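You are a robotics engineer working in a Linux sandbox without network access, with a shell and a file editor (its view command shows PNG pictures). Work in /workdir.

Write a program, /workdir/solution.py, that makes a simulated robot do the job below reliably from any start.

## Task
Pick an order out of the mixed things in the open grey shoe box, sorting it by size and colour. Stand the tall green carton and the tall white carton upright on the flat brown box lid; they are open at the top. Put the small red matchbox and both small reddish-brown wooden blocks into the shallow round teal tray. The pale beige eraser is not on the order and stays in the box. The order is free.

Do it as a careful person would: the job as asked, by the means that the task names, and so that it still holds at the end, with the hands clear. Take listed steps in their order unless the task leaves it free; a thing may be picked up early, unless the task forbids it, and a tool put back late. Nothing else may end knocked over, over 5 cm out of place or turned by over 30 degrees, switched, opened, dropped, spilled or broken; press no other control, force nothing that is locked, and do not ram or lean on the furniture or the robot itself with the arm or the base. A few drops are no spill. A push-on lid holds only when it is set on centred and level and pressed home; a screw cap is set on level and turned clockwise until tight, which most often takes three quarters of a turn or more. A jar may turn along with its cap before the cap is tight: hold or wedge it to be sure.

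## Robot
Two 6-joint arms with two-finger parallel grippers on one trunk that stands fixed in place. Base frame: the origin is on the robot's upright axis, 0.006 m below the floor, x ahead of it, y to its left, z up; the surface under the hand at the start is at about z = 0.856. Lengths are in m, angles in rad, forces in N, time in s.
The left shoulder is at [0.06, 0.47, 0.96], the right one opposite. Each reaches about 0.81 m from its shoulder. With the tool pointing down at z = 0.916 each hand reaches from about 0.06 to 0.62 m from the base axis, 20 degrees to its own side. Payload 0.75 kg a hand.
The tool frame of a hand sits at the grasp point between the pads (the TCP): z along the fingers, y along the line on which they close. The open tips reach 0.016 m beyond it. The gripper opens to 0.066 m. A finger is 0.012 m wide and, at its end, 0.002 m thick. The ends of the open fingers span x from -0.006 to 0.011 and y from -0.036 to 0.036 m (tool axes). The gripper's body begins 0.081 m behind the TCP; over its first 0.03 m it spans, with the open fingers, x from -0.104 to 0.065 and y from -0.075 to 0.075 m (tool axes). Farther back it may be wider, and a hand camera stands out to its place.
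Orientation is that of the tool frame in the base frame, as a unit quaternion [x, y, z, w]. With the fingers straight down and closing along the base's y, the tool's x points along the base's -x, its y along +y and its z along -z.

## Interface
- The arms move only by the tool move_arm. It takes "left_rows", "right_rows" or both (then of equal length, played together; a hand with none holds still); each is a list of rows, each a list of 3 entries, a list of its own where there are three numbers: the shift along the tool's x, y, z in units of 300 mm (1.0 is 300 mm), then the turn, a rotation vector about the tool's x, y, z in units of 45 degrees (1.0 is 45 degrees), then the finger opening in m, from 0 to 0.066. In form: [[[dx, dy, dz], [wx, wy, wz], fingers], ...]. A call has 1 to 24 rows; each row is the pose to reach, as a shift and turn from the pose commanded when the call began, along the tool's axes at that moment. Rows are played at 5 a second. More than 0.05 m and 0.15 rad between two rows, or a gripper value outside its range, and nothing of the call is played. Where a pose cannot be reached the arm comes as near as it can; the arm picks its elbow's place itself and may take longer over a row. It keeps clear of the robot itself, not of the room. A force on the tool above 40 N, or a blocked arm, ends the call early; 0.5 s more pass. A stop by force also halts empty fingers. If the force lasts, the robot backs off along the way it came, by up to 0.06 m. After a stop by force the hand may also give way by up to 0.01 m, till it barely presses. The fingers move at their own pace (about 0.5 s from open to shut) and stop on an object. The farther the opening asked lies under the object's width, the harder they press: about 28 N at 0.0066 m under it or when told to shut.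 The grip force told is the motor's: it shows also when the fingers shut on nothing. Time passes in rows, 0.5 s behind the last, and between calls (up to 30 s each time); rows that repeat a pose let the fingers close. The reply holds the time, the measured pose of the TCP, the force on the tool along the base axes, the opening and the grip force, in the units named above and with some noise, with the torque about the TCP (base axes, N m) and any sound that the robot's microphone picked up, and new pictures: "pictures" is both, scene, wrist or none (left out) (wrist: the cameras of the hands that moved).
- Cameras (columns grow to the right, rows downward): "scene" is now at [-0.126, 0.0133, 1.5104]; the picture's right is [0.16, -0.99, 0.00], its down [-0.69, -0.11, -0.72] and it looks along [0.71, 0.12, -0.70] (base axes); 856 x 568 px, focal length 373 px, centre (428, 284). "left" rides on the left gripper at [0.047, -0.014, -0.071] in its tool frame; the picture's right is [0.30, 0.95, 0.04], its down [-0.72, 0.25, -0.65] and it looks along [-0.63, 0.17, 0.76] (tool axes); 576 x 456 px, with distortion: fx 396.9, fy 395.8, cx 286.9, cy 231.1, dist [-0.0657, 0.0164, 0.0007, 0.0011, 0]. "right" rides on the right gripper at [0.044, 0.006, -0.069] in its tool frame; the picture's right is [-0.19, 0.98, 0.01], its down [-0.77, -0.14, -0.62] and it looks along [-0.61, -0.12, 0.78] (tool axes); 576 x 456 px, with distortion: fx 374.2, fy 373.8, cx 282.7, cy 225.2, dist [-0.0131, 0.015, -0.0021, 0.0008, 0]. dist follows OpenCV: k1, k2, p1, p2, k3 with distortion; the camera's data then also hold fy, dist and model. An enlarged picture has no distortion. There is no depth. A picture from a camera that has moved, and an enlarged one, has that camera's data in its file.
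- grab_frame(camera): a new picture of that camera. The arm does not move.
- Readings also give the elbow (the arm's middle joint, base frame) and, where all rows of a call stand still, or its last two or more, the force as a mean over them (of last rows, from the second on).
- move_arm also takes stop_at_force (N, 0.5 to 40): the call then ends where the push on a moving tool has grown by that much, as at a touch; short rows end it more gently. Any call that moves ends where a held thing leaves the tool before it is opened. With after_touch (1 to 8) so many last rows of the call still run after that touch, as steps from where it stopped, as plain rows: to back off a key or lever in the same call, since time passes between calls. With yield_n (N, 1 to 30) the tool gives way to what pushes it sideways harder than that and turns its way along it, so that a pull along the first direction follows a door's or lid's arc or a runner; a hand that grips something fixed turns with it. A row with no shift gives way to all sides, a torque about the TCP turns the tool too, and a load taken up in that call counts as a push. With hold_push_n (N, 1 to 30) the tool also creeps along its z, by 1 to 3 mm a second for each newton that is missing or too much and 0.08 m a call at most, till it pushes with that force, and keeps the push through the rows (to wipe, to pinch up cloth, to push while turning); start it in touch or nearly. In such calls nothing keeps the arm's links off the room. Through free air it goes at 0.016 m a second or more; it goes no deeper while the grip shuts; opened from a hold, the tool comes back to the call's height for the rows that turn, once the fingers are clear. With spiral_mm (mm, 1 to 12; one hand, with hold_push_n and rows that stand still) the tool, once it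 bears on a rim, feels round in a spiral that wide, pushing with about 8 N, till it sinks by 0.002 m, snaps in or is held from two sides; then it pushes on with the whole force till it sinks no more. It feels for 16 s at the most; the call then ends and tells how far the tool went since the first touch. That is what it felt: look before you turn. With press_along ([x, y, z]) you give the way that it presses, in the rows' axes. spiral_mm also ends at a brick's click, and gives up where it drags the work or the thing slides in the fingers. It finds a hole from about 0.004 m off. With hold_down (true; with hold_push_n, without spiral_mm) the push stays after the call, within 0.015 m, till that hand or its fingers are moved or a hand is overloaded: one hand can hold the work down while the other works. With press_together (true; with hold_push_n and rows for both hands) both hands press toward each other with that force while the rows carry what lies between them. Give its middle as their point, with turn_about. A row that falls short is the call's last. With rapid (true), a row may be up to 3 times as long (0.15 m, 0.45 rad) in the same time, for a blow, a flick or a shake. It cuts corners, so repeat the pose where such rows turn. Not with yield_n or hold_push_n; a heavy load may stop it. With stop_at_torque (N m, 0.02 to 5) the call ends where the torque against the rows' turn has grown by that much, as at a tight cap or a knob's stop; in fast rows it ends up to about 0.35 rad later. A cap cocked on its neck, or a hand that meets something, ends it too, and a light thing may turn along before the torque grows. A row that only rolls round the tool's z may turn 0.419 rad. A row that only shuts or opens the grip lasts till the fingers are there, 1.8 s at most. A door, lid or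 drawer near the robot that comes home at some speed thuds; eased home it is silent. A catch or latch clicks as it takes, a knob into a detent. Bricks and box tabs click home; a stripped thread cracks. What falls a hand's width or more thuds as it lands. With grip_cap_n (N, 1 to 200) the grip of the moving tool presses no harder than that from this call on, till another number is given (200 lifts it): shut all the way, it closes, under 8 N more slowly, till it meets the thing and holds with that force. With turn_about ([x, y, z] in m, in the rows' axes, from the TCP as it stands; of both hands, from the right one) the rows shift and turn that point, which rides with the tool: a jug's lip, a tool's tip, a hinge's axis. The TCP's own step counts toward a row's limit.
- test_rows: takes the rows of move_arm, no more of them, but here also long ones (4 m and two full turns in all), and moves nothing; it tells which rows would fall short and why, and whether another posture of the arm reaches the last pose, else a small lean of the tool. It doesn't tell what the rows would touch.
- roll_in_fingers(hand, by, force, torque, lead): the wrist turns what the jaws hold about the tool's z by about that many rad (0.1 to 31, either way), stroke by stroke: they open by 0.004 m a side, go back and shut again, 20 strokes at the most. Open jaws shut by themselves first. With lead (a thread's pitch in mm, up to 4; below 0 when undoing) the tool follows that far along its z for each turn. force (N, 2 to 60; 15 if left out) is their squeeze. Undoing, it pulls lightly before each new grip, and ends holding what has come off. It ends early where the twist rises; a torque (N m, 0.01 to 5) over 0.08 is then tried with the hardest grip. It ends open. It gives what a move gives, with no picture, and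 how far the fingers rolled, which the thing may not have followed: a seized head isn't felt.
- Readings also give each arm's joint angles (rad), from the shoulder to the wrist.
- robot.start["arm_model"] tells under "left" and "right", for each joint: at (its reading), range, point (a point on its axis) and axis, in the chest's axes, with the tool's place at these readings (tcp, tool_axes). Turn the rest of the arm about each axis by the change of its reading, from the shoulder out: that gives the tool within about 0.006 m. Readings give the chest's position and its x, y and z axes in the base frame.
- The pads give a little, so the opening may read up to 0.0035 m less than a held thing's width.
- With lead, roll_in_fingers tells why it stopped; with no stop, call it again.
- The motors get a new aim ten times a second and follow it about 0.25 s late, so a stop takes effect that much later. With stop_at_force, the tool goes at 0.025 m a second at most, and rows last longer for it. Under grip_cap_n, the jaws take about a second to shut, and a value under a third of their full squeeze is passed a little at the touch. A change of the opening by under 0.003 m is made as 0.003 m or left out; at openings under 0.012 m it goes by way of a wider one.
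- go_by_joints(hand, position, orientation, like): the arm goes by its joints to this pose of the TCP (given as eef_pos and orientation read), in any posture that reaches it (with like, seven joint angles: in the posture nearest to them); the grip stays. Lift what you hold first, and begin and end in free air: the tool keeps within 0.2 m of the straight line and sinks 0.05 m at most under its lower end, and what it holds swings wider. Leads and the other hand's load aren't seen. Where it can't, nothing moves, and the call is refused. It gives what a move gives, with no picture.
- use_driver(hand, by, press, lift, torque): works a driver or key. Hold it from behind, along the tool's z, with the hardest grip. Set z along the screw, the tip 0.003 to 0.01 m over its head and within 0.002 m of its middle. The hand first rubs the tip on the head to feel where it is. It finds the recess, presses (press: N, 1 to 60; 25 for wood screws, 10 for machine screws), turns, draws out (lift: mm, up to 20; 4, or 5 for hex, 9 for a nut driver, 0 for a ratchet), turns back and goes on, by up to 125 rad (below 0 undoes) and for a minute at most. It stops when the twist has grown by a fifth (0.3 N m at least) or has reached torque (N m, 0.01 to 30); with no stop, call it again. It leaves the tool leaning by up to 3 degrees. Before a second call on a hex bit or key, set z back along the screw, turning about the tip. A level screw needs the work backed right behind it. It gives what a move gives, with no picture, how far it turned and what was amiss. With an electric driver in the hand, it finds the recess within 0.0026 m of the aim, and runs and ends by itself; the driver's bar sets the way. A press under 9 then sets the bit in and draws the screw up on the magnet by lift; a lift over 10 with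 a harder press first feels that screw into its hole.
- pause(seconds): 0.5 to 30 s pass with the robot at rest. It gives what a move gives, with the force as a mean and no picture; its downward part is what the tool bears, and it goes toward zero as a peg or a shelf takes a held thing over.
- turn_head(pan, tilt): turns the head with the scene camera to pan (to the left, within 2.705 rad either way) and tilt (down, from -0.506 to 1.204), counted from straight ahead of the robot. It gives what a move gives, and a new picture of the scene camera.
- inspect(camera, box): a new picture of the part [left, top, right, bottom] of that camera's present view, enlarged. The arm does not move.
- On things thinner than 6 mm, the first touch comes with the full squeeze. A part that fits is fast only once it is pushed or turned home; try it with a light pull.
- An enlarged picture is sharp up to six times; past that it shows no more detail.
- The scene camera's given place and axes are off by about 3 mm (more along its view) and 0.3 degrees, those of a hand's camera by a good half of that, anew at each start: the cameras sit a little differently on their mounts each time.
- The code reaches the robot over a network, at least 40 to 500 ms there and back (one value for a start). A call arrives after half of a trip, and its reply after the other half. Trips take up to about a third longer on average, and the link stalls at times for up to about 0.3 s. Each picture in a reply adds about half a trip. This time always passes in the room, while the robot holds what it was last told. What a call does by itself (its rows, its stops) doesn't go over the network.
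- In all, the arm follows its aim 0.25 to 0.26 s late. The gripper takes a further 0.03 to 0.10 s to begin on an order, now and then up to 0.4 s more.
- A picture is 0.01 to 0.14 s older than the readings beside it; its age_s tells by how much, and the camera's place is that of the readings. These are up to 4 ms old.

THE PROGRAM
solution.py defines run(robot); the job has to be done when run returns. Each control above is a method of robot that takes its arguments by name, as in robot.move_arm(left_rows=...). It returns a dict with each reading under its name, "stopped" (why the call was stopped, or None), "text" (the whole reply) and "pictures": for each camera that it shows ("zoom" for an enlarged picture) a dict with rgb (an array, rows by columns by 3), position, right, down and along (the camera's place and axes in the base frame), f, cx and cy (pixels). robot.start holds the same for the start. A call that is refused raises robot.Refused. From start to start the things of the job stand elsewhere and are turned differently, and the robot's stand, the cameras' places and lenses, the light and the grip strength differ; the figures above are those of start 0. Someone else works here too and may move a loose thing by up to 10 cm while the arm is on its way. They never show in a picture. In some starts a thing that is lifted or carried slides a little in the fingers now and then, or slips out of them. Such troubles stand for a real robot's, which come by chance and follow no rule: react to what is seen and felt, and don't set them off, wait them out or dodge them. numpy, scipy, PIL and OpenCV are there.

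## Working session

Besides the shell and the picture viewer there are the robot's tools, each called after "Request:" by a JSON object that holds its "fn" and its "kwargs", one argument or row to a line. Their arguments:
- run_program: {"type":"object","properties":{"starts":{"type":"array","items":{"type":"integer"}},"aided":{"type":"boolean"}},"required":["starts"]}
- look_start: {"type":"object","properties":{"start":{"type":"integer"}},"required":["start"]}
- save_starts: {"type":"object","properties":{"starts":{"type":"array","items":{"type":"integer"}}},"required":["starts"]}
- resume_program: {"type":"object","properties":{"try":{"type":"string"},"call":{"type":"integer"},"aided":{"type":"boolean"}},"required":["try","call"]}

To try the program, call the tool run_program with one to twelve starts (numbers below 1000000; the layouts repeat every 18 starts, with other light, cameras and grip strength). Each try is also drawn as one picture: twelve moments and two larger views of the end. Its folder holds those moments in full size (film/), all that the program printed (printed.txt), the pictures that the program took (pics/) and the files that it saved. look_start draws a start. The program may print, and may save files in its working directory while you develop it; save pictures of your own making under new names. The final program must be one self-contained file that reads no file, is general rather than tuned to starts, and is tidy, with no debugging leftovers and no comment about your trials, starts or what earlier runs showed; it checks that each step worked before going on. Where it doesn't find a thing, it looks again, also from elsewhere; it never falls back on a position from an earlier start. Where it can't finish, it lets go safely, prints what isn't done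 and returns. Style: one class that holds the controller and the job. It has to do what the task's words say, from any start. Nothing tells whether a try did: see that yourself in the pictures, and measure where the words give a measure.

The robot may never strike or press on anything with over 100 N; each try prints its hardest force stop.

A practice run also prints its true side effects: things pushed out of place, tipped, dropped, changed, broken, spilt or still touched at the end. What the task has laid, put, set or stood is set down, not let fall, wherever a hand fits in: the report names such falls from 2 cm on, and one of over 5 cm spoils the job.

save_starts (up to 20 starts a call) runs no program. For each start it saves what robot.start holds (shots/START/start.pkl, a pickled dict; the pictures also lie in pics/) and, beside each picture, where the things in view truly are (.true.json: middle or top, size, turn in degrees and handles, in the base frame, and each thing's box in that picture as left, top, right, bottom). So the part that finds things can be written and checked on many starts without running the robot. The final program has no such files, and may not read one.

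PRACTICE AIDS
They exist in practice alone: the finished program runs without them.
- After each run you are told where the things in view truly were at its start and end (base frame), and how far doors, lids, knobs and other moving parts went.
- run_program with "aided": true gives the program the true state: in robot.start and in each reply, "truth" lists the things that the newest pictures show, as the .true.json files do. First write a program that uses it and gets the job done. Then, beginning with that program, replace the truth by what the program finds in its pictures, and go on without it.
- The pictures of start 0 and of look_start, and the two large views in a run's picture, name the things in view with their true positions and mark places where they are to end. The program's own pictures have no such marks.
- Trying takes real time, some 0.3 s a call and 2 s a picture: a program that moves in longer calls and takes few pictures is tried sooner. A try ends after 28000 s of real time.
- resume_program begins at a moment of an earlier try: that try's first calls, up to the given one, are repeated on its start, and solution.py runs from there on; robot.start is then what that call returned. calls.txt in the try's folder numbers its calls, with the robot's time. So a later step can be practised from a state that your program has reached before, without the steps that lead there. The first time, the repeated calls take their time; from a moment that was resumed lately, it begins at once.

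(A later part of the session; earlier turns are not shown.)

```bash
cd /workdir && cat src/f_job.py | head -560
```

```text
# ---------------------------------------------------------------- the controller and the job

# How far each joint gives for each metre of the tool's lever, and how much more under a carton.
SAG, CARTON_SAG = np.array([[0, 0.0435, 0.017, 0.035, 0.025, 0], [0, 0.029, 0.011, 0.054, 0.036, 0]])
# How far friction holds each joint back; in the shoulder it grows with the load.
FRICTION = np.array([0.0023, 0, 0.007, 0.0013, 0.003, 0.0033])
# The doubt in each joint's zero, and in the place of an arm against the scene camera.
ARM_DOUBT = np.array([0.018, 0.018, 0.018, 0.04, 0.04, 0.05, 0.004, 0.004, 0.004])
PARKING_HEIGHT = 1.18
CARTON_GRIP, SMALL_GRIP = 24, 12
HEAD_POSES = ((-0.05, 0.85), (0.2, 0.75), (-0.3, 0.75), (0.0, 0.95))
MOST_MOVES, MOST_SETBACKS = 15, 5


def droop(hand, joints, drag, laden):
    """How far the joints come to rest from their command; `drag` tells which way each was last turned."""
    levers, friction = -error_slopes(hand, joints)[2, :6], FRICTION.copy()
    friction[1] = levers[1] * (0.05 if laden else 0.035)
    return levers * (SAG + laden * CARTON_SAG) - drag * friction


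def paced(hand, joints, pace):
    """A path of joint angles as batches of rows, each of which starts and ends gently."""
    positions, axes = forward(hand, joints)
    steps = np.max([norm(np.diff(positions, axis=0)), 0.2 * abs(np.diff(joints, axis=0)).max(1),
                    0.3 * norm(spin_vector(axes[1:] @ np.swapaxes(axes[:-1], 1, 2)))], axis=0)
    marks = np.r_[0, np.cumsum(steps / pace + 1e-6)]
    count = int(np.ceil(marks[-1] / 19))
    rows = np.arange(int(np.ceil(marks[-1] / count)) + 3)
    speeds = np.minimum(np.minimum(rows, rows[::-1]) + 0.6, 3)
    return [np.array([np.interp(marks[-1] / count * (batch + np.cumsum(speeds) / speeds.sum()), marks, angles)
                      for angles in joints.T]).T for batch in range(count)]


class OrderPicker:
    """Drives the two arms and does the job. A step that fails raises RuntimeError and is tried anew."""

    def __init__(self, robot):
        self.robot, self.readings = robot, dict(robot.start)
        self.things, self.small, self.scene = {}, [], None
        self.arms = {hand: self.new_arm(hand) for hand in SIDE}
        self.setbacks = 0

    def new_arm(self, hand):
        position = np.array(self.readings[f"{hand}_eef_pos"])
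        axes = Rotation.from_quat(self.readings[f"{hand}_orientation"]).as_matrix()
        camera = make_view(self.readings["pictures"][hand])
        camera.eye, camera.axes = (camera.eye - position) @ axes, axes.T @ camera.axes
        return Record(hand=hand, camera=camera, command=(position, axes), strength=LIFTING_LEVER,
                      opening=OPEN, laden=False, drag=np.zeros(6), trail=[], failed_grasps=[],
                      errors=np.zeros(9), covariance=np.diag(ARM_DOUBT ** 2), sightings=0)

    # ------------------------------------------------------------ readings

    def call(self, control, **arguments):
        try:
            reply = getattr(self.robot, control)(**arguments)
        except self.robot.Refused as refusal:
            raise RuntimeError(f"{control} was refused: {refusal}") from refusal
        self.readings.update(reply)
        return reply

    def joints(self, hand):
        return np.delete(self.readings[f"{hand}_joint angles"], 2)

    def pose(self, hand, joints=None):
        """The pose of the tool, now or at other readings, corrected by what the cameras have shown."""
        errors = self.arms[hand].errors
        position, axes = forward(hand, (self.joints(hand) if joints is None else joints) + errors[:6])
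        return position + errors[6:], axes

    def grip_width(self, hand):
        return self.readings[f"{hand}_grip_width"]

    def upward_force(self, hand):
        return self.readings[f"{hand}_contact_force"][2]

    def holding(self, hand):
        return self.arms[hand].opening == 0 and self.grip_width(hand) > 0.007

    def others(self, thing=None):
        return [other for other in [*self.things.values(), *self.small] if other is not thing]

    # ------------------------------------------------------------ moving

    def play(self, hand, positions, axes, **options):
        """Sends poses of the tool, as the motors count them, in one call; tells why it ended early."""
        arm = self.arms[hand]
        origin, frame = arm.command
        shifts, turns = (positions - origin) @ frame / 0.3, spin_vector(frame.T @ axes) / (np.pi / 4)
        rows = [[shift, twist, float(arm.opening)] for shift, twist in zip(shifts.tolist(), turns.tolist())]
        reply = self.call("move_arm", **{f"{hand}_rows": rows}, **options)
        stop = reply["stopped"] or ("out of reach" if "out of reach" in reply["text"] else None)
        arm.command = positions[-1], axes[-1]
        if stop:
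            for either in SIDE:
                self.anchor(either)
        return stop

    def anchor(self, hand):
        """Tells an arm to stay where it is, so that the pose from which its rows are counted is known."""
        arm, joints = self.arms[hand], self.joints(hand)
        arm.drag = np.zeros(6)
        position, axes = arm.command = forward(hand, joints - droop(hand, joints, arm.drag, arm.laden))
        with contextlib.suppress(RuntimeError):
            self.call("go_by_joints", hand=hand, like=self.readings[f"{hand}_joint angles"],
                      position=position.tolist(), orientation=Rotation.from_matrix(axes).as_quat().tolist())

    def set_fingers(self, hand, opening, **options):
        arm = self.arms[hand]
        arm.opening = opening
        self.play(hand, *(np.array([part] * 2) for part in arm.command), **options)

    def drive(self, hand, path, pace, retries=3):
        """Takes the joints along a path, with commands that allow for sag and friction.

        On a stretched arm friction alone can read as a large force; it then goes on more slowly.
        """
        arm, aim = self.arms[hand], self.joints(hand)
        batches = paced(hand, np.r_[[aim], path], pace)
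        for number, batch in enumerate(batches):
            commands = []
            for row in batch:
                arm.drag, aim = np.clip(arm.drag + np.clip((row - aim) / 0.004, -0.7, 0.7), -1, 1), row
                commands.append(row - droop(hand, row, arm.drag, arm.laden))
            if pose_gaps(*forward(hand, commands[0]), arm.command) > 0.035:
                commands.insert(0, (inverse(hand, *arm.command) + commands[0]) / 2)
            stop = self.play(hand, *forward(hand, np.array(commands)))
            reached = norm(batch - self.joints(hand)).argmin()
            arm.trail += list(batch[:reached + 1])
            if stop and retries and "force" in stop and self.joints(hand)[2] < 1.2:
                rest = np.concatenate([batch[reached:], *batches[number + 1:]])
                return self.drive(hand, rest, max(pace / 2, 0.005), retries - 1)
            if stop:
                raise RuntimeError(f"the {hand} arm stopped: {stop}")

    def follow(self, hand, positions, axes, pace=0.033):
        """Takes the tool through true poses, and gives its offset from the last."""
        errors = self.arms[hand].errors
        self.drive(hand, np.atleast_2d(inverse(hand, positions - errors[6:], axes)) - errors[:6], pace)
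        return self.pose(hand)[0] - np.atleast_2d(positions)[-1]

    def travel(self, hand, position, axes):
        """Takes an empty hand to a pose, over whatever is in the way."""
        things = self.others() + [hand_bounds(other, OPEN, *self.pose(other)) for other in SIDE if other != hand]
        self.follow(hand, *route(hand, self.pose(hand), (position, axes), self.arms[hand].opening, things))

    def park(self, hand):
        """Takes a hand to its own side, out of the scene camera's way."""
        position = np.array([0.33, SHOULDER[hand][1], PARKING_HEIGHT])
        if norm(self.pose(hand)[0] - position) > 0.03:
            self.travel(hand, position, turn("YZ", -0.5, -1.5 * SIDE[hand]) @ DOWN)
            self.anchor(hand)

    def clear_hands(self, but=None):
        for hand in SIDE:
            if hand != but:
                self.park(hand)

    def wake(self, hand):
        """Parks a hand before anything is known of what lies below it."""
        self.anchor(hand)
        self.follow(hand, *rise(hand, *self.pose(hand), PARKING_HEIGHT))
        self.park(hand)

    # ------------------------------------------------------------ pictures

    def scene_view(self, points, border):
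        """An enlarged scene picture around the points, with the arms masked."""
        points = (points[:, None] + grid((-border, border), (-border, border), [0])).reshape(-1, 3)
        pixels = project(self.scene, points)
        box = np.clip([pixels.min(0), pixels.max(0)], 0, self.scene.usable.shape[::-1]).astype(int)
        view = make_view(self.call("inspect", camera="scene", box=box.ravel().tolist())["pictures"]["zoom"])
        for hand, arm in self.arms.items():
            position, axes = self.pose(hand)
            links = np.array([SHOULDER[hand], self.readings[f"{hand}_elbow"],
                              position - WRIST_TO_TCP * axes[:, 2], position - 0.12 * axes[:, 2]])
            parts = [(links[at:at + 2, None] + grid(*[(-0.026, 0.026)] * 3)).reshape(-1, 3) for at in range(3)]
            for part in parts + [carry(cloud, position, axes) for cloud in hand_points(hand, arm.opening)]:
                view.usable[silhouette(view, part)] = 0
        return view

    def hand_view(self, hand):
        """A picture from a hand, set right by the landmarks, which also tell the arm's errors."""
        arm = self.arms[hand]
        self.set_fingers(hand, arm.opening, pictures="wrist")
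        view = changed(make_view(self.readings["pictures"][hand]), eye=arm.camera.eye, axes=arm.camera.axes)
        position, axes = self.pose(hand)
        view = mounted(past_fingers(view, self.grip_width(hand)), position, axes)
        slopes = error_slopes(hand, self.joints(hand) + arm.errors[:6])
        covariance = arm.covariance + np.diag([0] * 6 + [0.002 ** 2] * 3) + np.diag(ARM_DOUBT / 12) ** 2
        if not arm.sightings:
            covariance = np.linalg.inv(np.linalg.inv(covariance) + slopes[:3].T @ slopes[:3] / 0.007 ** 2)
        wobble = 0.008 * np.r_[np.cross(np.eye(3), position - points_of(self.things["box"], UP / 2)).T, np.eye(3)]
        expected = slopes @ covariance @ slopes.T + wobble @ wobble.T
        aligned, step, rest, score = align(view, position, expected, [self.things[name] for name in HOLDERS],
                                           [self.things[name] for name in CARTONS])
        if score < 0.5:
            return view
        gain = covariance @ slopes.T @ np.linalg.inv(expected)
        arm.errors, arm.covariance = arm.errors + gain @ step, covariance - gain @ (expected - rest) @ gain.T
        arm.sightings += 1
        return aligned

    def look_down(self, hand, points, distance, earlier):
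        """Looks at some points with a hand's camera, from another side than the earlier times."""
        earlier.append(outlook(self.arms[hand], points, distance, self.others(), earlier))
        self.clear_hands(but=hand)
        self.arms[hand].opening = OPEN
        self.travel(hand, *earlier[-1])
        return self.hand_view(hand)

    def calibrate(self, hand):
        """Shows the box to a hand's camera from two sides, and gives those views."""
        arm, earlier, views = self.arms[hand], [], []
        rim = points_of(self.things["box"], grid(*[np.linspace(-0.55, 0.55, 5)] * 2, [1]))
        while len(views) < 2:
            if len(earlier) == 4:
                raise RuntimeError(f"the {hand} hand's camera does not make out the box")
            sightings = arm.sightings
            view = self.look_down(hand, rim, 0.31, earlier)
            if arm.sightings > sightings:
                views.append(view)
        return views

    # ------------------------------------------------------------ finding the things

    def nearest_hand(self, name):
        return min(SIDE, key=lambda hand: norm(SHOULDER[hand] - self.things[name].position))

    def places_on(self, name, thing):
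        """The places where a thing can stand in the box, on the lid or in the tray."""
        holder = self.things[name]
        level = holder.size[2] if name == "lid" else FLOOR
        places = places_around(holder.position + level * UP, (0.2, 0.2), thing)
        return places[margin(holder, places) > 0.35 * thing.size.min()]

    def places_beside(self, name, thing):
        """The free places of the table to the left and the right of the lid or the tray."""
        places = places_around(self.things[name].position, (0.17, 0.25), thing)
        in_line = abs(within(self.things["box"], places)[:, 0]) < 0.125
        return places[in_line & on_table(places, self.others())]

    def survey(self, pan, tilt):
        """Finds the box, the lid, the tray and the cartons with the scene camera."""
        self.scene = make_view(self.call("turn_head", pan=pan, tilt=tilt)["pictures"]["scene"])
        box = new_thing("box", [0.42, 0, 0.85])
        box = find(self.scene, box, places_around(box.position, (0.22, 0.5), box), [], doubt=(0.012, 0, 0))
        close = self.scene_view(corners(box) + 0.04 * UP, 0.07)
        found = [refine([close], box, [], (0.005, 0, 0))]
        for name in ("lid", "tray"):
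            thing = new_thing(name, found[0].position)
            thing = find(self.scene, thing, places_around(thing.position, (0.22, 0.7), thing), found)
            found.append(refine([self.scene_view(corners(thing), 0.08)], thing, found))
        for thing in found:
            if thing.match < SEEN:
                raise RuntimeError(f"the {thing.name} is not found")
        self.things = dict(zip(HOLDERS, found))
        for name in CARTONS:
            carton = new_thing(name, box.position)
            self.things[name] = find(close, carton, self.places_on("box", carton), self.others(), doubt=CARTON_DOUBT)

    def measure_cartons(self):
        """Fits the cartons to the scene camera's view and a hand's views together, which tells their heights."""
        views = [self.scene_view(corners(self.things["box"]) + 0.04 * UP, 0.07)]
        views += self.calibrate(self.nearest_hand("lid"))
        for name in CARTONS * 2:
            self.things[name] = refine(views, self.things[name], self.others(self.things[name]), CARTON_DOUBT)

    def relocate(self, view, name):
        """Looks for a large thing anew if a picture does not show it in its place; tells whether it has moved."""
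        thing = self.things[name]
        others = [other for other in self.things.values() if other is not thing]
        thing.match = match_of(view, thing, others)
        if thing.match > WELL_SEEN:
            return False
        grounds = [places_around(thing.position, (0.14, 0.14), thing)]
        if name in CARTONS:
            grounds = [self.places_on("box", thing), self.places_on("lid", thing), self.places_beside("lid", thing)]
< truncated 14 characters >= best_of(find(view, thing, places, others) for places in grounds)
        if found.match < max(SEEN, thing.match + 0.08):
            return False
        thing.match, moved = found.match, displacement(found, thing)
        if name in CARTONS and moved < 0.022:
            return False  # From afar a carton is not placed any better than that.
        self.things[name] = found
        return moved > 0.015

    def look_around(self, held=None):
        """Checks with the scene camera where the large things are; tells whether any has moved."""
        view = self.scene_view(np.concatenate([corners(thing) for thing in self.things.values()]), 0.1)
        return any([self.relocate(view, name) for name, thing in self.things.items() if thing is not held])

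    def seek_carton(self, name):
        """Looks with the hands' cameras for a carton that the scene camera does not make out."""
        for holder in ("lid", "box"):
            if self.things[name].match < SEEN:
                points = self.places_on(holder, self.things[name])[::7] + 0.12 * UP
                self.relocate(self.look_down(self.nearest_hand("lid"), points, 0.31, []), name)

    def scan(self, hand, places, expected):
        """The small things on some places, seen by a hand from as many sides as it takes to find those expected."""
        large, earlier, found, unseen = list(self.things.values()), [], [], places[::29] + 0.02 * UP
        while len(unseen) and len(earlier) < 3 and len(ordered(found)) < expected:
            view = self.look_down(hand, unseen, 0.29, earlier)
            found += find_small(view, places, large + found, SMALL, expected - len(ordered(found)))
            if len(found) == len(ordered(found)):
                found += find_small(view, places, large + found, ("eraser",), 1)
            missed = ~shows(view, unseen) | hidden(view.eye, unseen, solids(*large))
            unseen = unseen[missed] if missed.sum() > 5 else unseen
        return found

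    def take_stock(self):
        """Finds the small things: in the tray, then in the box, and on the table if none is left there."""
        hand, block, large = self.nearest_hand("tray"), new_thing("block", UP), list(self.things.values())
        in_tray = self.places_on("tray", block)
        self.small = find_small(self.scene_view(corners(self.things["tray"]), 0.06), in_tray, large)
        if len(self.small) == SMALL_COUNT:
            return
        if not self.arms[hand].sightings:
            self.calibrate(hand)
        self.small = self.small + self.scan(hand, self.places_on("box", block), SMALL_COUNT - len(self.small))
        if self.waiting_small():
            return
        self.small = max(self.small_in_tray(), ordered(self.scan(hand, in_tray, SMALL_COUNT)), key=len)
        if len(self.small) == SMALL_COUNT:
            return
        beside = self.places_beside("tray", block)
        near_box = beside[:, 1] > self.things["tray"].position[1]
        for places in (beside[near_box], beside[~near_box]):
            if not self.waiting_small():
                self.small += self.scan(hand, places, SMALL_COUNT - len(ordered(self.small)))

    # ------------------------------------------------------------ handling

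    def plan_delivery(self, thing, grasps, others):
        box, lid, tray = (self.things[name] for name in HOLDERS)
        if thing.name in CARTONS:
            return plan_onto_lid(thing, grasps, box, lid, others)
        return plan_into_tray(thing, grasps, box, tray, others)

    def plan_shifts(self, thing, grasps, others, taker):
        """Ways to move a thing within the box, the cheapest first."""
        box = self.things["box"]
        plans = plan_relays(thing, grasps, box, others, taker.hand)
        if thing.name in SMALL and margin(box, thing.position) > 0:
            for arm, helper in itertools.permutations(self.arms.values()):
                brace = plan_brace(helper, box, others)
                if brace.cost < TOO_COSTLY:
                    plans += plan_drags(arm, thing, brace, others)
        return sorted(plans, key=lambda plan: plan.cost)

    def plan_next(self, things, holder):
        """The best move for one of the things: to its holder, or within the box to where that is easier."""
        if min(self.things["box"].match, self.things[holder].match) < 0.4:
            raise RuntimeError(f"the box or the {holder} is no longer seen")
        taker, choices = self.arms[self.nearest_hand(holder)], []
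        for thing in things:
            others = self.others(thing)
            grasps = [grasp for arm in self.arms.values() for grasp in best_grasps(arm, thing, others)]
            choices.append((thing, grasps, others))
        best = cheapest(self.plan_delivery(*choice) for choice in choices)
        if best.cost < DETOUR + 1:
            return best
        for thing, grasps, others in choices:
            for shift in self.plan_shifts(thing, grasps, others, taker):
                if shift.cost + DETOUR + 0.5 < min(best.cost, TOO_COSTLY):
                    onward = best_grasps(taker, placed(shift), others)
                    shift.cost += DETOUR + self.plan_delivery(placed(shift), onward, others).cost
                    best = cheapest([best, shift])
        return best

    def approach(self, thing, grasp):
        """Takes a hand to where its way in begins."""
        positions, axes = way_in(thing, grasp)
        self.arms[grasp.hand].opening = grasp.opening
        self.travel(grasp.hand, positions[0], axes[0])

    def hover(self, thing, grasp):
        """Takes a hand over a thing and, if its camera has the thing in sight, sets its pose by a last look."""
        arm = self.arms[grasp.hand]
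        if not arm.sightings:
            self.calibrate(arm.hand)
        arm.failed_grasps.append(grasp_pose(thing, grasp))
        self.clear_hands(but=arm.hand)
        self.approach(thing, grasp)
        view = self.hand_view(arm.hand)
        if grasp.sight < 0.5:
            return
        seen = find_again(view, thing, self.others(thing))
        if seen.match < 0.55:
            raise RuntimeError(f"the {thing.name} is not where it was")
        moved, thing.position = displacement(seen, thing), seen.position
        thing.axes = turn("Z", yaw_of(thing) + np.arctan(np.tan(yaw_of(seen) - yaw_of(thing))))
        if moved > 0.016:
            raise RuntimeError(f"the {thing.name} has moved")

    def reach_in(self, thing, grasp):
        """Lowers the open fingers around a thing in steps; if one lands on something, tries further aside."""
        hand, (positions, axes) = grasp.hand, way_in(thing, grasp)
        across, outward = axes[-1][:, 1], unit(positions[0] - positions[-1])
        step, aside, shifts = 1, 0.0, None
        while step < len(positions):
            moment = np.array(self.readings[f"{hand}_moment"])
            lag = self.follow(hand, positions[step] + aside * across, axes[step], 0.009) @ outward
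            if lag < 0.009 and (step == len(positions) - 1 or self.upward_force(hand) < 18):
                step += 1
                continue
            if shifts is None:
                side = np.copysign(1, np.cross(across, UP) @ (self.readings[f"{hand}_moment"] - moment))
                shifts = [side * shift for shift in (0.004, -0.004, 0.008, -0.008)]
            if not shifts:
                raise RuntimeError(f"the fingers do not get down around the {thing.name}")
            step, aside = max(step - 2, 0), shifts.pop(0)

    def take(self, thing, grasp):
        hand = grasp.hand
        self.hover(thing, grasp)
        try:
            self.reach_in(thing, grasp)
            self.set_fingers(hand, 0, grip_cap_n=CARTON_GRIP if thing.name in CARTONS else SMALL_GRIP)
            if not self.holding(hand) or abs(self.grip_width(hand) - grasp.width) > 0.01:
                raise RuntimeError(f"the fingers have missed the {thing.name}")
        except RuntimeError:
            self.let_go(thing, grasp)
            raise
        grasp.width = self.grip_width(hand)
        self.arms[hand].laden, self.arms[hand].trail = thing.name in CARTONS, [self.joints(hand)]

    def allow_for_slide(self, thing, grasp):
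        """Corrects the grasp if a carton has come to hang by its narrow mouth; tells whether it has."""
        width = self.grip_width(grasp.hand)
        if thing.name in SMALL or width > grasp.width - 0.0015:
            return False
        grasp.width, grasp.offset = width, np.r_[grasp.offset[:2], thing.size[2] - 0.005]
        return True

    def carry_along(self, plan, part, pace):
        """Carries a thing along a part of its path, then checks the hold and that the arm has kept up."""
        thing, grasp, arm = plan.thing, plan.grasp, self.arms[plan.grasp.hand]
        positions, axes = carrying_path(thing, grasp, plan.place, plan.twist, plan.height)
        lag = self.follow(arm.hand, positions[part], axes[part], pace)
        if not self.holding(arm.hand):
            raise RuntimeError(f"the {thing.name} has slipped out of the fingers")
        if self.allow_for_slide(thing, grasp):
            if part.stop <= WAY_UP.stop:
                raise RuntimeError(f"the {thing.name} has slid down in the fingers")
        elif norm(lag[:2]) > 0.012 or lag[2] < -0.017:
            if arm.laden and lever(arm.hand, *self.pose(arm.hand)) > arm.strength - 0.03:
                arm.strength -= 0.015
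            raise RuntimeError(f"the {arm.hand} arm lags behind with the {thing.name}")

    def retrace(self, thing, grasp):
        """Takes a held thing back the way it came, to just above where it stood."""
        self.allow_for_slide(thing, grasp)
        positions, axes = self.pose(grasp.hand, np.array(self.arms[grasp.hand].trail[::-1]))
        positions[:, 2] = np.maximum(positions[:, 2], grasp_pose(thing, grasp)[0][2] + 0.012)
        self.follow(grasp.hand, positions, axes, 0.015)

    def deliver(self, plan):
        """Carries a held thing to just above its place, planning anew if things have moved; gives the last plan."""
        thing, pace = plan.thing, 0.018 if plan.thing.name in CARTONS else 0.025
        for _ in range(4):
            plan, tray = changed(plan, thing=changed(thing)), self.things["tray"]
            delivered = [other for other in self.small_in_tray() if other is not thing]
            self.carry_along(plan, slice(0, 2), 0.008)
            self.carry_along(plan, slice(2, WAY_UP.stop), pace)
            for part, lift in ((WAY_ACROSS, plan.height - plan.place[2]), (WAY_DOWN, 0.025)):
                self.carry_along(plan, part, pace)
                thing.position, thing.axes = plan.place + lift * UP, placed(plan).axes
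                if self.look_around(thing):
                    break
            else:
                return plan
            for other in delivered:
                other.position = other.position + self.things["tray"].position - tray.position
            plan = self.plan_delivery(thing, [plan.grasp], self.others(thing))
            if plan.cost > TOO_COSTLY:
                break
        raise RuntimeError(f"no place is found for the {thing.name}")

    def set_down(self, thing, grasp):
        """Lowers a held thing until it is felt to rest; right where it is, if its place was not reached."""
        hand, (position, axes) = grasp.hand, grasp_pose(thing, grasp)
        step, most_lag = (0.005, 0.007) if thing.name in CARTONS else (0.003, 0.005)
        if norm(self.pose(hand)[0] - position) > 0.06:
            position = self.pose(hand)[0] - 0.012 * UP
        for height in np.arange(0.012, self.things["box"].position[2] - position[2] - 0.01, -step):
            lag = self.follow(hand, position + height * UP, axes, 0.006)[2]
            if lag > (0.002 if self.upward_force(hand) > 13 else most_lag) or not self.holding(hand):
                return

    def let_go(self, thing, grasp):
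        """Stops pressing, opens the fingers where they are, and draws them out."""
        hand, arm = grasp.hand, self.arms[grasp.hand]
        arm.laden, arm.drag = False, np.zeros(6)
        try:
            position, axes = self.pose(hand)
            self.follow(hand, position + (0.005 if thing.name in SMALL else 0) * UP, axes)
        finally:
            self.set_fingers(hand, min(OPEN, max(grasp.opening, self.grip_width(hand) + 0.006)))
        self.withdraw(thing, grasp)

    def withdraw(self, thing, grasp):
        """Draws the fingers out the way they came in, from wherever they are."""
        positions, axes = way_in(thing, grasp)
        self.follow(grasp.hand, positions[::-1] + self.pose(grasp.hand)[0] - positions[-1], axes[::-1], 0.015)

    def carry_out(self, plan):
        """Takes a thing and sets it down as planned; if that cannot be done, puts it back."""
        thing, grasp, arm = plan.thing, plan.grasp, self.arms[plan.grasp.hand]
        self.take(thing, grasp)
        rest = changed(thing)
        try:
            rest = placed(self.deliver(plan))
            arm.failed_grasps.pop()
        except RuntimeError:
            if self.holding(arm.hand):
                self.retrace(rest, grasp)
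            raise
        finally:
            thing.position, thing.axes = rest.position, rest.axes
            self.release(thing, grasp)

    def press(self, thing, grasp):
        """Lowers the shut fingers until they bear lightly on a thing; gives how far below it they are aimed."""
        position, axes = grasp_pose(thing, grasp)
        for depth in np.arange(-0.006, 0.026, 0.004):
            if self.follow(grasp.hand, position - depth * UP, axes, 0.006)[2] > 0.007:
                return depth
        raise RuntimeError(f"the {grasp.hand} hand does not feel the {thing.name}")

    def drag(self, plan):
        """Draws a small thing along under the tips of the fingers, while the other hand holds the box."""
        thing, grasp, wall, hold = plan.thing, plan.grasp, plan.brace.thing, plan.brace.grasp
        self.hover(thing, grasp)
        self.approach(wall, hold)
        try:
            self.reach_in(wall, hold)
            self.set_fingers(hold.hand, 0, grip_cap_n=SMALL_GRIP)
            places = np.linspace(thing.position, plan.place, 7) - self.press(thing, grasp) * UP
            self.follow(grasp.hand, *grasp_pose(changed(thing, position=places), grasp), 0.005)
        finally:
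            try:
                self.withdraw(thing, grasp)
            finally:
                self.let_go(wall, hold)

    def release(self, thing, grasp):
        """Sets a thing down and lets go of it; if it has slipped out, frees any edge that is still pinched."""
        if self.holding(grasp.hand):
            try:
                self.set_down(thing, grasp)
            finally:
                self.let_go(thing, grasp)
        else:
            self.arms[grasp.hand].laden = False
            self.set_fingers(grasp.hand, 0.015)

    # ------------------------------------------------------------ the job
```

```bash
cd /workdir && sed -n 560,650p src/f_job.py && cat src/e_plan.py
```

```text
    # ------------------------------------------------------------ the job

    def on_lid(self, carton):
        return carton.match >= SEEN and margin(self.things["lid"], corners(carton)).min() >= 0

    def waiting_cartons(self):
        return [carton for carton in map(self.things.get, CARTONS) if not self.on_lid(carton)]

    def small_in_tray(self):
        return [thing for thing in ordered(self.small) if margin(self.things["tray"], thing.position) > 0]

    def waiting_small(self):
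        return [thing for thing in ordered(self.small) if margin(self.things["tray"], thing.position) <= 0]

    def next_carton(self):
        """Makes one move with a carton; tells whether both were standing on the lid."""
        for name in CARTONS:
            self.seek_carton(name)
        if not self.waiting_cartons():
            return True
        plan = self.plan_next([carton for carton in self.waiting_cartons() if carton.match >= SEEN], "lid")
        if plan.cost > TOO_COSTLY:
            # The carton that is on the lid may have to make room.
            plan = self.plan_next(filter(self.on_lid, map(self.things.get, CARTONS)), "lid")
            if plan.cost > TOO_COSTLY or norm(plan.place - plan.thing.position) < 0.05:
                raise RuntimeError("no carton is found that a hand can take to the lid")
        self.carry_out(plan)
        return False

    def next_small(self):
        """Makes one move with a small thing; tells whether all were lying in the tray."""
        self.take_stock()
        if len(self.small_in_tray()) == SMALL_COUNT:
            return True
        plan = self.plan_next(self.waiting_small(), "tray")
        if plan.cost > TOO_COSTLY:
            raise RuntimeError("nothing is found that a hand can take to the tray")
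        (self.carry_out if plan.grasp.opening else self.drag)(plan)
        return False

    def prepare(self, pan, tilt):
        """Parks the hands and finds the large things."""
        for hand in SIDE:
            self.wake(hand)
        self.survey(pan, tilt)
        self.measure_cartons()
        return True

    def step_back(self):
        self.clear_hands()
        self.look_around()

    def attempt(self, step, *arguments):
        """Gives what a step tells, or None if it fails."""
        try:
            return step(*arguments)
        except (RuntimeError, ValueError) as trouble:
            print("Setback:", trouble)
            self.setbacks += 1
            return None

    def repeat(self, step):
        """Repeats a step until it finds its part of the job done, or has failed too often."""
        self.setbacks = 0
        for _ in range(MOST_MOVES):
            done = self.attempt(step)
            self.attempt(self.step_back)
            if done or self.setbacks >= MOST_SETBACKS:
                return

    def work(self):
        """Does both parts of the job, checks both again, and says what is left."""
        if not any(self.attempt(self.prepare, *head) for head in HEAD_POSES):
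            print("Not done: nothing was moved, as the box, the lid and the tray were not made out.")
            return
        for step in (self.next_carton, self.next_small) * 2:
            self.repeat(step)
        left = [f"the {carton.name} is not seen on the lid" for carton in self.waiting_cartons()]
        if len(self.small_in_tray()) < SMALL_COUNT:
            left.append(f"only {len(self.small_in_tray())} of the {SMALL_COUNT} small things are seen in the tray")
        print("Not done: " + "; ".join(left) + "." if left else "The order is complete.")


def run(robot):
    OrderPicker(robot).work()
# ---------------------------------------------------------------- planning

PINCH = np.array([0.003, 0.0, 0.01])
EASY_REACH, LOADED_REACH = 0.556, 0.53
LIFTING_LEVER = 0.57
# A carton is carried so high that it clears the wall even if it slides in the fingers unnoticed.
HEADROOM, CARTON_HEADROOM = 0.032, 0.05
DETOUR, TOO_COSTLY = 2.0, 24.0
TWISTS = np.radians(np.arange(-135, 136, 15))


def frame_points(low, high, spacing):
    """Points along the edges of a cuboid and over its face at the high z."""
    points = grid(*[np.linspace(a, b, int(np.ceil((b - a) / spacing)) + 1) for a, b in zip(low, high)])
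    outermost = np.isclose(points, low) | np.isclose(points, high)
    return points[(outermost.sum(1) > 1) | np.isclose(points[:, 2], high[2])]


def skin_of(thing):
    """Points along a thing's edges and over its underside, in its own frame."""
    return frame_points(-thing.size / 2, thing.size / 2, thing.size.max() / 8) * [1, 1, -1] + thing.size[2] / 2 * UP


def finger_points(opening):
    """Points on the tapering part of the finger on the tool's +y side."""
    back, across, outer = grid(np.linspace(0, 1, 9), (-1, 0, 1), (0, 1)).T
    return np.c_[0.003 * (1 - back) + across * (0.006 + 0.027 * back),
                 opening / 2 + 0.002 * back + outer * (0.003 + 0.024 * back), 0.016 - 0.063 * back]


def past_fingers(camera, opening):
    """A view that is given in the tool's frame, with the fingers taken out of its usable part."""
    first, second = (silhouette(camera, finger_points(opening) * [1, side, 1], 8) for side in (1, -1))
    return changed(camera, usable=camera.usable * ~(first | second))


def hand_points(hand, opening):
    """Points on the fingers with their slides, and on the gripper's body, in the tool's frame."""
    finger = np.r_[finger_points(opening), frame_points([-0.024, opening / 2 + 0.004, -0.073],
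                                                        [0.024, opening / 2 + 0.029, -0.055], 0.016)]
    rail = frame_points([-0.028, -0.075, -0.098], [0.025, 0.075, -0.073], 0.015)
    camera = frame_points([0.043, -0.012, -0.09], [0.067, 0.012, -0.068], 0.0125) + [0, 0.015 * SIDE[hand], 0]
    bracket = frame_points([-0.104, -0.022, -0.137], [-0.03, 0.022, -0.096], 0.015)
    wrist = frame_points([-0.04, -0.04, -0.22], [0.04, 0.04, -0.135], 0.03)
    return np.r_[finger, finger * [1, -1, 1]], np.r_[rail, camera, bracket, wrist]


def hand_bounds(hand, opening, position, axes):
    """An upright cuboid around a hand, as a thing."""
    points = carry(np.concatenate(hand_points(hand, opening)), position, axes)
    size = np.ptp(points, axis=0)
    return new_thing("hand", points.min(0) + size * [0.5, 0.5, 0], size=size + [0.02, 0.02, 0.1])


def clutter_behind(holder):
    """A cuboid that stands for whatever is on the table behind the box, the lid or the tray."""
    extent = np.ptp(corners(holder), axis=0) / 2
    return holder.position + [extent[0] + 0.17, 0, 0.075], np.eye(3), np.array([0.15, extent[1], 0.075])


def clearance(points, things):
    """How far a body, given by its points in one pose or many, stays clear of the things.

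    It has to be wholly inside the box or wholly outside it, and may brush a small thing.
    """
    cuboids, room = [], 1.0
    for thing in things:
        if thing.name in HOLDERS:
            cuboids.append(clutter_behind(thing))
        else:
            cuboids += solids(changed(thing, size=thing.size - 0.004 * (thing.size.max() < 0.1) * (1 - UP)))
        if thing.name == "box":
            inward, above = margin(thing, points), points[..., 2] - top_of(thing)
            room = np.maximum(beyond(inward - WALL, above).min(-1), beyond(-inward, above).min(-1))
    return np.minimum(room, gaps(points, cuboids).min(-1))


def shortfall(value, limit, ample):
    """A cost that is nil for an ample value, 2 at the limit and grows steeply beyond it."""
    lack = np.maximum((ample - value) / (ample - limit), 0)
    return 2 * lack ** 2 + 30 * np.maximum(lack - 1, 0)


def strain(hand, positions, axes):
    """Cost of tool poses that bring the arm near full stretch, or a joint near its end."""
    _, shoulder, elbow, roll, pitch, twist = np.moveaxis(inverse(hand, positions, axes), -1, 0)
    return (shortfall(elbow, 0.72, 0.95) + shortfall(elbow, 2.9, 2.6) + shortfall(shoulder, 1.15, 1.0)
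            + shortfall(abs(roll), 2.2, 1.6) + shortfall(pitch, 2.1, 1.95) + shortfall(pitch, 0.2, 0.45)
            + shortfall(abs(twist), 2.9, 2.75))


def lever(hand, positions, axes):
    """How far out from the shoulder the weight of an arm and a carton hangs, for these tool poses."""
    return norm((positions - 0.25 * WRIST_TO_TCP * axes[..., 2] - SHOULDER[hand])[..., :2])


def effort(grasp, positions, axes, may_slide):
    """Cost of paths that take a carton far out, above all where the shoulder has to raise it."""
    joints, levers = inverse(grasp.hand, positions, axes), lever(grasp.hand, positions, axes)
    raised_at = (levers[..., :-1] * (np.diff(joints[..., 1]) < -0.003)).max(-1)
    return (np.minimum(shortfall(raised_at, grasp.strength, grasp.strength - 0.025), 4 if may_slide else np.inf)
            + shortfall(levers.max(-1), 0.608, 0.56) + shortfall(joints[..., 2].min(-1), 1.0, 1.2))


def eased(hand, positions, axes, pivots, most, reach=EASY_REACH):
    """Tool poses leant about the pivots toward the shoulder, as far as reach asks and `most` allows."""
    out, wrist = pivots - SHOULDER[hand], positions - WRIST_TO_TCP * axes[..., 2] - pivots
    hinge = unit(np.cross(out, UP))
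    along, across = (out * wrist).sum(-1), (out * np.cross(wrist, hinge)).sum(-1)
    wanted = (reach ** 2 - norm(out) ** 2 - norm(wrist) ** 2) / 2 / np.hypot(along, across)
    lean = np.clip(np.arccos(np.clip(wanted, -1, 1)) - np.arctan2(across, along) % (2 * np.pi), 0, most)
    turns = spin(hinge * lean[..., None])
    return pivots + (turns @ (positions - pivots)[..., None])[..., 0], turns @ axes


def rise(hand, position, axes, height):
    """Poses of the tool on its way straight up to a height."""
    steps = np.linspace(0, max(height - position[2], 0), 7)
    positions = position + steps[:, None] * UP
    return eased(hand, positions, axes, positions, np.clip(8 * (steps - 0.01), 0, 1.2))


def swing(hand, start, end):
    """Poses of the tool while the joints turn evenly from one pose to another."""
    return forward(hand, np.linspace(inverse(hand, *start), inverse(hand, *end), 18))


def route(hand, start, end, opening, things):
    """Poses that take an empty hand up, across and down, no higher than the obstacles call for."""
    cloud, routes = np.concatenate(hand_points(hand, opening)), []
    for height in np.arange(min(start[0][2], end[0][2]), max(start[0][2], end[0][2], 1.2) + 0.03, 0.03):
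        up, down = rise(hand, *start, height), rise(hand, *end, height)
        across = swing(hand, (up[0][-1], up[1][-1]), (down[0][-1], down[1][-1]))
        poses = [np.concatenate([first, second, third[::-1]]) for first, second, third in zip(up, across, down)]
        room = clearance(carry(cloud, *poses), things)
        away = [norm(carry(cloud[::20], *poses) - carry(cloud[::20], *pose)).max(-1) for pose in (start, end)]
        wanted = np.minimum(0.03, np.minimum(room[0] + 0.1 * away[0], room[-1] + 0.1 * away[1]))
        routes.append((shortfall((room - wanted).min(), -0.015, 0) + strain(hand, *poses).max() + height, poses))
    return min(routes, key=lambda entry: entry[0])[1]


def mounted(camera, position, axes):
    """A view that is given in the tool's frame, in the base frame."""
    return changed(camera, eye=position + axes @ camera.eye, axes=axes @ camera.axes)


def pose_gaps(positions, axes, pose):
    """How far tool poses are from another one, a turn counted at the fingers' length."""
    return norm(positions - pose[0]) + 0.06 * norm(spin_vector(axes @ pose[1].T))


def outlook(arm, points, distance, things, earlier):
    """A tool pose from which an arm's camera looks down on the points, unlike the earlier poses."""
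    hand, camera = arm.hand, past_fingers(arm.camera, OPEN)
    forth, aside, roll = grid((-0.2, 0, 0.2, 0.4), (-0.4, -0.2, 0, 0.2, 0.4), np.arange(24) * np.pi / 12).T
    looking = turn("YXZ", -forth, aside, roll) @ DOWN
    axes = looking @ camera.axes.T
    positions = points.mean(0) - distance * looking[..., 2] - axes @ camera.eye
    way = abs(inverse(hand, positions, axes) - inverse(hand, *arm.command)).max(-1)
    missed = np.mean(~shows(camera, (points - positions[:, None]) @ axes), axis=-1)
    costs = (strain(hand, positions, axes) + 6 * missed + 3 * (forth ** 2 + aside ** 2) + 0.15 * way
             + sum(shortfall(pose_gaps(positions, axes, pose), 0.04, 0.18) for pose in earlier))
    best = np.argsort(costs)[:60]
    room = clearance(carry(np.concatenate(hand_points(hand, OPEN)), positions[best], axes[best]), things)
    best = best[np.argmin(costs[best] + shortfall(room, 0.025, 0.05))]
    return positions[best], axes[best]


def carton_grasps(carton):
    """Grasps across a carton, over its middle, with the hand's camera looking down."""
    way, tilt, depth, aside = grid((0, np.pi), np.radians(np.arange(-6, 80, 6)),
                                   (0.031, 0.037, 0.044, 0.052), (-1, 0, 1)).T
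    axes = turn("XZY", -0.05 * aside, way, tilt) @ DOWN
    play = (OPEN - carton.size[1]) / 2
    offsets = np.c_[0 * aside, 0.5 * play * aside, carton.size[2] - depth] - axes @ PINCH
    costs = 0.4 * tilt ** 2 + shortfall(depth, 0.022, 0.052) + 0.8 * abs(aside)
    return [Record(offset=offsets, axes=axes, cost=costs, opening=OPEN, width=carton.size[1])]


def small_grasps(thing):
    """Grasps across a small thing and along it, with the finger tips down on the ground."""
    way, skew, tilt, roll = np.radians(grid((0, 180), range(-20, 21, 10), range(-48, 49, 8), range(-20, 21, 5))).T
    families = []
    for (quarter, width), spare in itertools.product(enumerate(thing.size[1::-1]), (0.013, 0.022)):
        opening = min(width + spare, OPEN)
        axes = turn("ZXY", quarter * np.pi / 2 + way + skew, roll, tilt) @ DOWN
        offsets = -axes @ PINCH * [1, 1, 0]
        offsets[:, 2] = abs(axes[:, 2]) @ [0.006, opening / 2, 0.016] - 0.003 * axes[:, 2, 0]
        play = opening * np.cos(skew) * np.cos(roll) - 0.012 * abs(np.sin(skew)) - width
        bite = thing.size[2] - (opening + width) / 2 * abs(np.sin(roll))
        costs = (6 * skew ** 2 + 0.8 * tilt ** 2 + 5 * roll ** 2
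                 + shortfall(play, 0.005, 0.02) + shortfall(bite, 0.004, 0.012))
        families.append(Record(offset=offsets, axes=axes, cost=costs, opening=opening, width=width))
    return families


def touches(thing):
    """Ways to set the tips of the shut fingers on top of a small thing, in the form of grasps."""
    way, tilt, roll = np.radians(grid(range(0, 360, 15), range(-40, 41, 8), range(-36, 37, 6))).T
    axes = turn("ZXY", way, roll, tilt) @ DOWN
    tips = [0.003, 0, 0.016] - np.clip(0.04 * axes[:, 2], -0.006, 0.006) * [1, 0.5, 0]
    offsets = thing.size[2] * UP - (axes @ tips[..., None])[..., 0]
    return [Record(offset=offsets + [along * thing.size[0], 0, 0], axes=axes,
                   cost=tilt ** 2 + roll ** 2 + 2 * abs(along), opening=0.0) for along in (-0.25, 0, 0.25)]


def grasp_pose(thing, grasp):
    return thing.position + (thing.axes @ grasp.offset[..., None])[..., 0], thing.axes @ grasp.axes


def way_in(thing, grasp):
    """Seven tool poses, from where the hand hovers over a thing down to the grasp."""
    position, axes = grasp_pose(thing, grasp)
    positions = carry(np.linspace(1, 0, 7)[:, None] * grasp.back, position, thing.axes)
    above = positions[..., 2] - thing.position[..., None, 2] - thing.size[2]
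    return eased(grasp.hand, positions, axes[..., None, :, :], positions, np.clip(5 * (above - 0.005), 0, 0.3))


def best_grasps(arm, thing, others, families=None, count=24):
    """The grasps of a thing that leave an arm most reach and room, each with its way in."""
    hand, grasps, top = arm.hand, [], points_of(thing, grid((-0.5, 0, 0.5), (-0.5, 0, 0.5), [1]))
    for family in families or (carton_grasps if thing.name in CARTONS else small_grasps)(thing):
        (fingers, body), camera = hand_points(hand, family.opening), past_fingers(arm.camera, family.opening)

        def crowding(positions, axes):
            room = np.minimum(clearance(carry(fingers, positions, axes), others),
                              clearance(carry(body, positions, axes), others + [thing]) - 0.002)
            return shortfall(room, 0.001, 0.012)

        positions, axes = grasp_pose(thing, family)
        family.cost += sum(shortfall(pose_gaps(positions, axes, pose), -0.01, 0.03) for pose in arm.failed_grasps)
        costs = family.cost + strain(hand, positions, axes)
        likely = np.flatnonzero(costs < 5)
        likely = likely[np.argsort(costs[likely] + crowding(positions[likely], axes[likely]))]
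        distinct = np.sort(np.unique(axes[likely].round(3), axis=0, return_index=True)[1])
        for index in likely[distinct[:count]]:
            offset, axes = family.offset[index], family.axes[index]
            ways = []
            for slant in (0, 0.5, 1):
                back = unit((1 - slant) * (UP - axes[2, 1] * axes[:, 1]) - slant * axes[:, 2])
                back *= min((thing.size[2] + 0.052 - offset[2]) / back[2], 0.16)
                grasp = changed(family, hand=hand, strength=arm.strength, offset=offset, axes=axes, back=back)
                poses = way_in(thing, grasp)
                view = mounted(camera, poses[0][0], poses[1][0])
                grasp.sight = np.mean(shows(view, top) & ~hidden(view.eye, top, solids(*others)))
                grasp.cost = (family.cost[index] + strain(hand, *poses).max() + crowding(*poses).max()
                              + 4 * (1 - grasp.sight) ** 2)
                ways.append(grasp)
            grasps.append(cheapest(ways))
    return sorted(grasps, key=lambda grasp: grasp.cost)[:count]


def cheapest(choices):
    return min(choices, key=lambda choice: choice.cost, default=Record(cost=np.inf))


# A carrying path has six poses on the way up, seven on the way across and six on the way down.
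WAY_UP, WAY_ACROSS, WAY_DOWN = slice(0, 6), slice(5, 14), slice(13, 18)
PROGRESS = np.r_[np.zeros(5), np.linspace(0, 1, 9), np.ones(5)]
LIFTED = np.r_[np.linspace(0, 1, 6), np.ones(7), np.linspace(1, 0, 6)]


def carrying_path(thing, grasp, place, twist, height):
    """Tool poses that carry a thing at a height to a place, or to each of many, and turn it by `twist`."""
    feet = thing.position + PROGRESS[:, None] * (place - thing.position)[..., None, :]
    feet[..., 2] += LIFTED * (height - feet[..., 2])
    axes = turn("Z", yaw_of(thing) + PROGRESS * np.asarray(twist)[..., None])
    lean, reach = (0.35, LOADED_REACH) if thing.name in CARTONS else (0.9, EASY_REACH)
    ground = np.where(PROGRESS > 0, place[..., 2:], np.minimum(place[..., 2:], thing.position[2]))
    lean *= np.clip((feet[..., 2] - ground - 0.025) / 0.09, 0, 1)
    positions, axes = eased(grasp.hand, feet + axes @ grasp.offset, axes @ grasp.axes, feet, lean, reach)
    dip = abs((axes @ grasp.axes.T)[..., 2, :2]) @ thing.size[:2] / 2
    return positions + dip[..., None] * UP, axes


def plan_move(thing, grasps, holder, spots, spot_costs, height, others, twists=TWISTS):
    """The cheapest way to carry a thing, with one of the grasps, to one of the spots on a holder."""
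    index, twists = np.repeat(range(len(spots)), len(twists)), np.tile(twists, len(spots))
    places, basic = carry(spots[index], holder.position, holder.axes), spot_costs[index] + 0.08 * twists ** 2
    skin, standing = skin_of(thing), turn("Z", yaw_of(thing) + twists)
    sides = carry(skin[skin[:, 2] > 0.005], places, standing)
    basic += shortfall(np.minimum(clearance(sides, others), margin(holder, sides).min(-1) - WALL), 0.008, 0.025)
    shortlist = []
    for grasp in grasps:
        hand = grasp.hand
        positions, axes = carrying_path(thing, grasp, places, twists, height)
        leaving = way_in(changed(thing, position=places, axes=standing), grasp)
        costs = (grasp.cost + basic + np.maximum(strain(hand, positions, axes).max(1), strain(hand, *leaving).max(1))
                 + shortfall(abs(np.diff(inverse(hand, positions, axes), axis=1)).max((1, 2)), 1.0, 0.5))
        if thing.name in CARTONS:
            costs += effort(grasp, positions, axes, holder.name == "box")
        shortlist += [Record(thing=thing, grasp=grasp, holder=holder, place=places[at], twist=twists[at],
                             height=height, cost=costs[at]) for at in np.argsort(costs)[:40]]
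    plans = []
    for plan in sorted(shortlist, key=lambda plan: plan.cost)[:200]:
        if plan.cost > min(cheapest(plans).cost - 0.1, TOO_COSTLY):
            break
        positions, axes = carrying_path(thing, plan.grasp, plan.place, plan.twist, height)
        cloud = np.concatenate(hand_points(plan.grasp.hand, plan.grasp.opening))
        leaving = way_in(placed(plan), plan.grasp)
        room = clearance(np.r_[carry(cloud, positions[1:], axes[1:]), carry(cloud, *leaving)], others).min()
        held = clearance(carry((skin - plan.grasp.offset) @ plan.grasp.axes, positions, axes), others)
        plan.cost += (shortfall(room, 0.001, 0.012) + shortfall(held[WAY_ACROSS][1:].min(), 0.006, 0.025)
                      + shortfall(held[WAY_UP].min() - min(held[0], 0.012), -0.011, 0))
        plans.append(plan)
    return cheapest(plans)


def placed(plan):
    """The thing of a plan as it will stand afterwards."""
    return changed(plan.thing, position=plan.place, axes=turn("Z", yaw_of(plan.thing) + plan.twist))


def plan_onto_lid(carton, grasps, box, lid, others):
    """The best way to stand a carton on the lid; the first one goes to the half far from the box."""
    half = np.sign(within(lid, box.position)[1])
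    for other in others:
        if other.name in CARTONS and margin(lid, other.position) > 0:
            half = np.sign(within(lid, other.position)[1])
    spots = grid((-0.025, 0, 0.025), np.linspace(-0.085, 0.085, 7), [lid.size[2]])
    costs = (norm(spots[:, :2] - [0, -0.07 * half]) / 0.08) ** 2 + DETOUR * (spots[:, 1] * half > -0.01)
    return plan_move(carton, grasps, lid, spots, costs, top_of(box) + CARTON_HEADROOM, others)


def plan_relays(thing, grasps, box, others, taker):
    """For each turn, the best way to lift a thing to a place in the box nearer to the hand that takes it on."""
    span, urge = (0.117, 35) if thing.name in CARTONS else (0.06, 2)
    spots = grid((-0.032, -0.018, 0, 0.025), np.linspace(-span, span, 19), [FLOOR])
    distances = np.maximum(norm((spots - within(box, SHOULDER[taker]))[:, :2]), 0.53)
    costs = urge * (distances - distances.min())
    return [plan_move(thing, grasps, box, spots, costs, thing.position[2] + HEADROOM, others, [twist])
            for twist in TWISTS]


def plan_brace(arm, box, others):
    """The best way for a hand to hold the box by its near wall, leaning out over its own end."""
    near, end = np.sign(within(box, SHOULDER[arm.hand])[:2])
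    spot = [near * (box.size[0] - WALL) / 2, end * (box.size[1] / 2 - 0.055), box.size[2] - 0.014]
    wall = new_thing("wall", box.position + box.axes @ spot, yaw_of(box) + end * np.pi / 2, (0.02, WALL, 0.014))
    tilt, way = np.radians(grid(range(0, 31, 10), (0, 180))).T
    axes = turn("YZ", tilt, way) @ DOWN
    family = Record(offset=-axes @ PINCH, axes=axes, cost=2 * (tilt.max() - tilt), opening=0.04)
    grasp = cheapest(best_grasps(arm, wall, [other for other in others if other is not box], [family]))
    return Record(thing=wall, grasp=grasp, cost=grasp.cost)


def plan_drags(arm, thing, brace, others):
    """Ways to drag a small thing over the floor of the box, toward the hand that holds the box."""
    grasp = brace.grasp
    others = others + [hand_bounds(grasp.hand, 0, *grasp_pose(brace.thing, grasp))]
    grasps, cloud = best_grasps(arm, thing, others, touches(thing), 60), np.concatenate(hand_points(arm.hand, 0))
    ahead, plans = unit((brace.thing.position - thing.position) * [1, 1, 0]), []
    for veer, length in itertools.product((-0.5, -0.25, 0, 0.25, 0.5), (0.035, 0.055, 0.075)):
        places = thing.position + np.linspace(0, length, 7)[:, None] * (turn("Z", veer) @ ahead)
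        play = clearance(carry(skin_of(thing), places, thing.axes), others)
        basic = 0.5 * brace.cost + veer ** 2 + shortfall(play.min() - min(play[0], 0.012), -0.004, 0)
        ways = []
        for grasp in grasps:
            poses = grasp_pose(changed(thing, position=places), grasp)
            costs = strain(arm.hand, *poses) + shortfall(clearance(carry(cloud, *poses), others), 0.001, 0.012)
            ways.append(Record(thing=thing, grasp=grasp, brace=brace, place=places[-1], twist=0.0,
                               cost=basic + grasp.cost + costs.max() - costs[0]))
        plans.append(cheapest(ways))
    return plans


def plan_into_tray(thing, grasps, box, tray, others):
    """The best way to lay a small thing into the tray, at best on one of three spots around its middle."""
    radius, angle = grid((0.025, 0.042), np.arange(12) * np.pi / 6).T
    spots = np.c_[radius * np.cos(angle), radius * np.sin(angle), np.full(len(angle), FLOOR)] @ tray.axes
    costs = 60 * (0.042 - radius) + 0.6 * (1 - np.cos(3 * angle)) + 0.2 * (1 - np.cos(angle))
    return plan_move(thing, grasps, tray, spots, costs, top_of(box) + HEADROOM, others)
```

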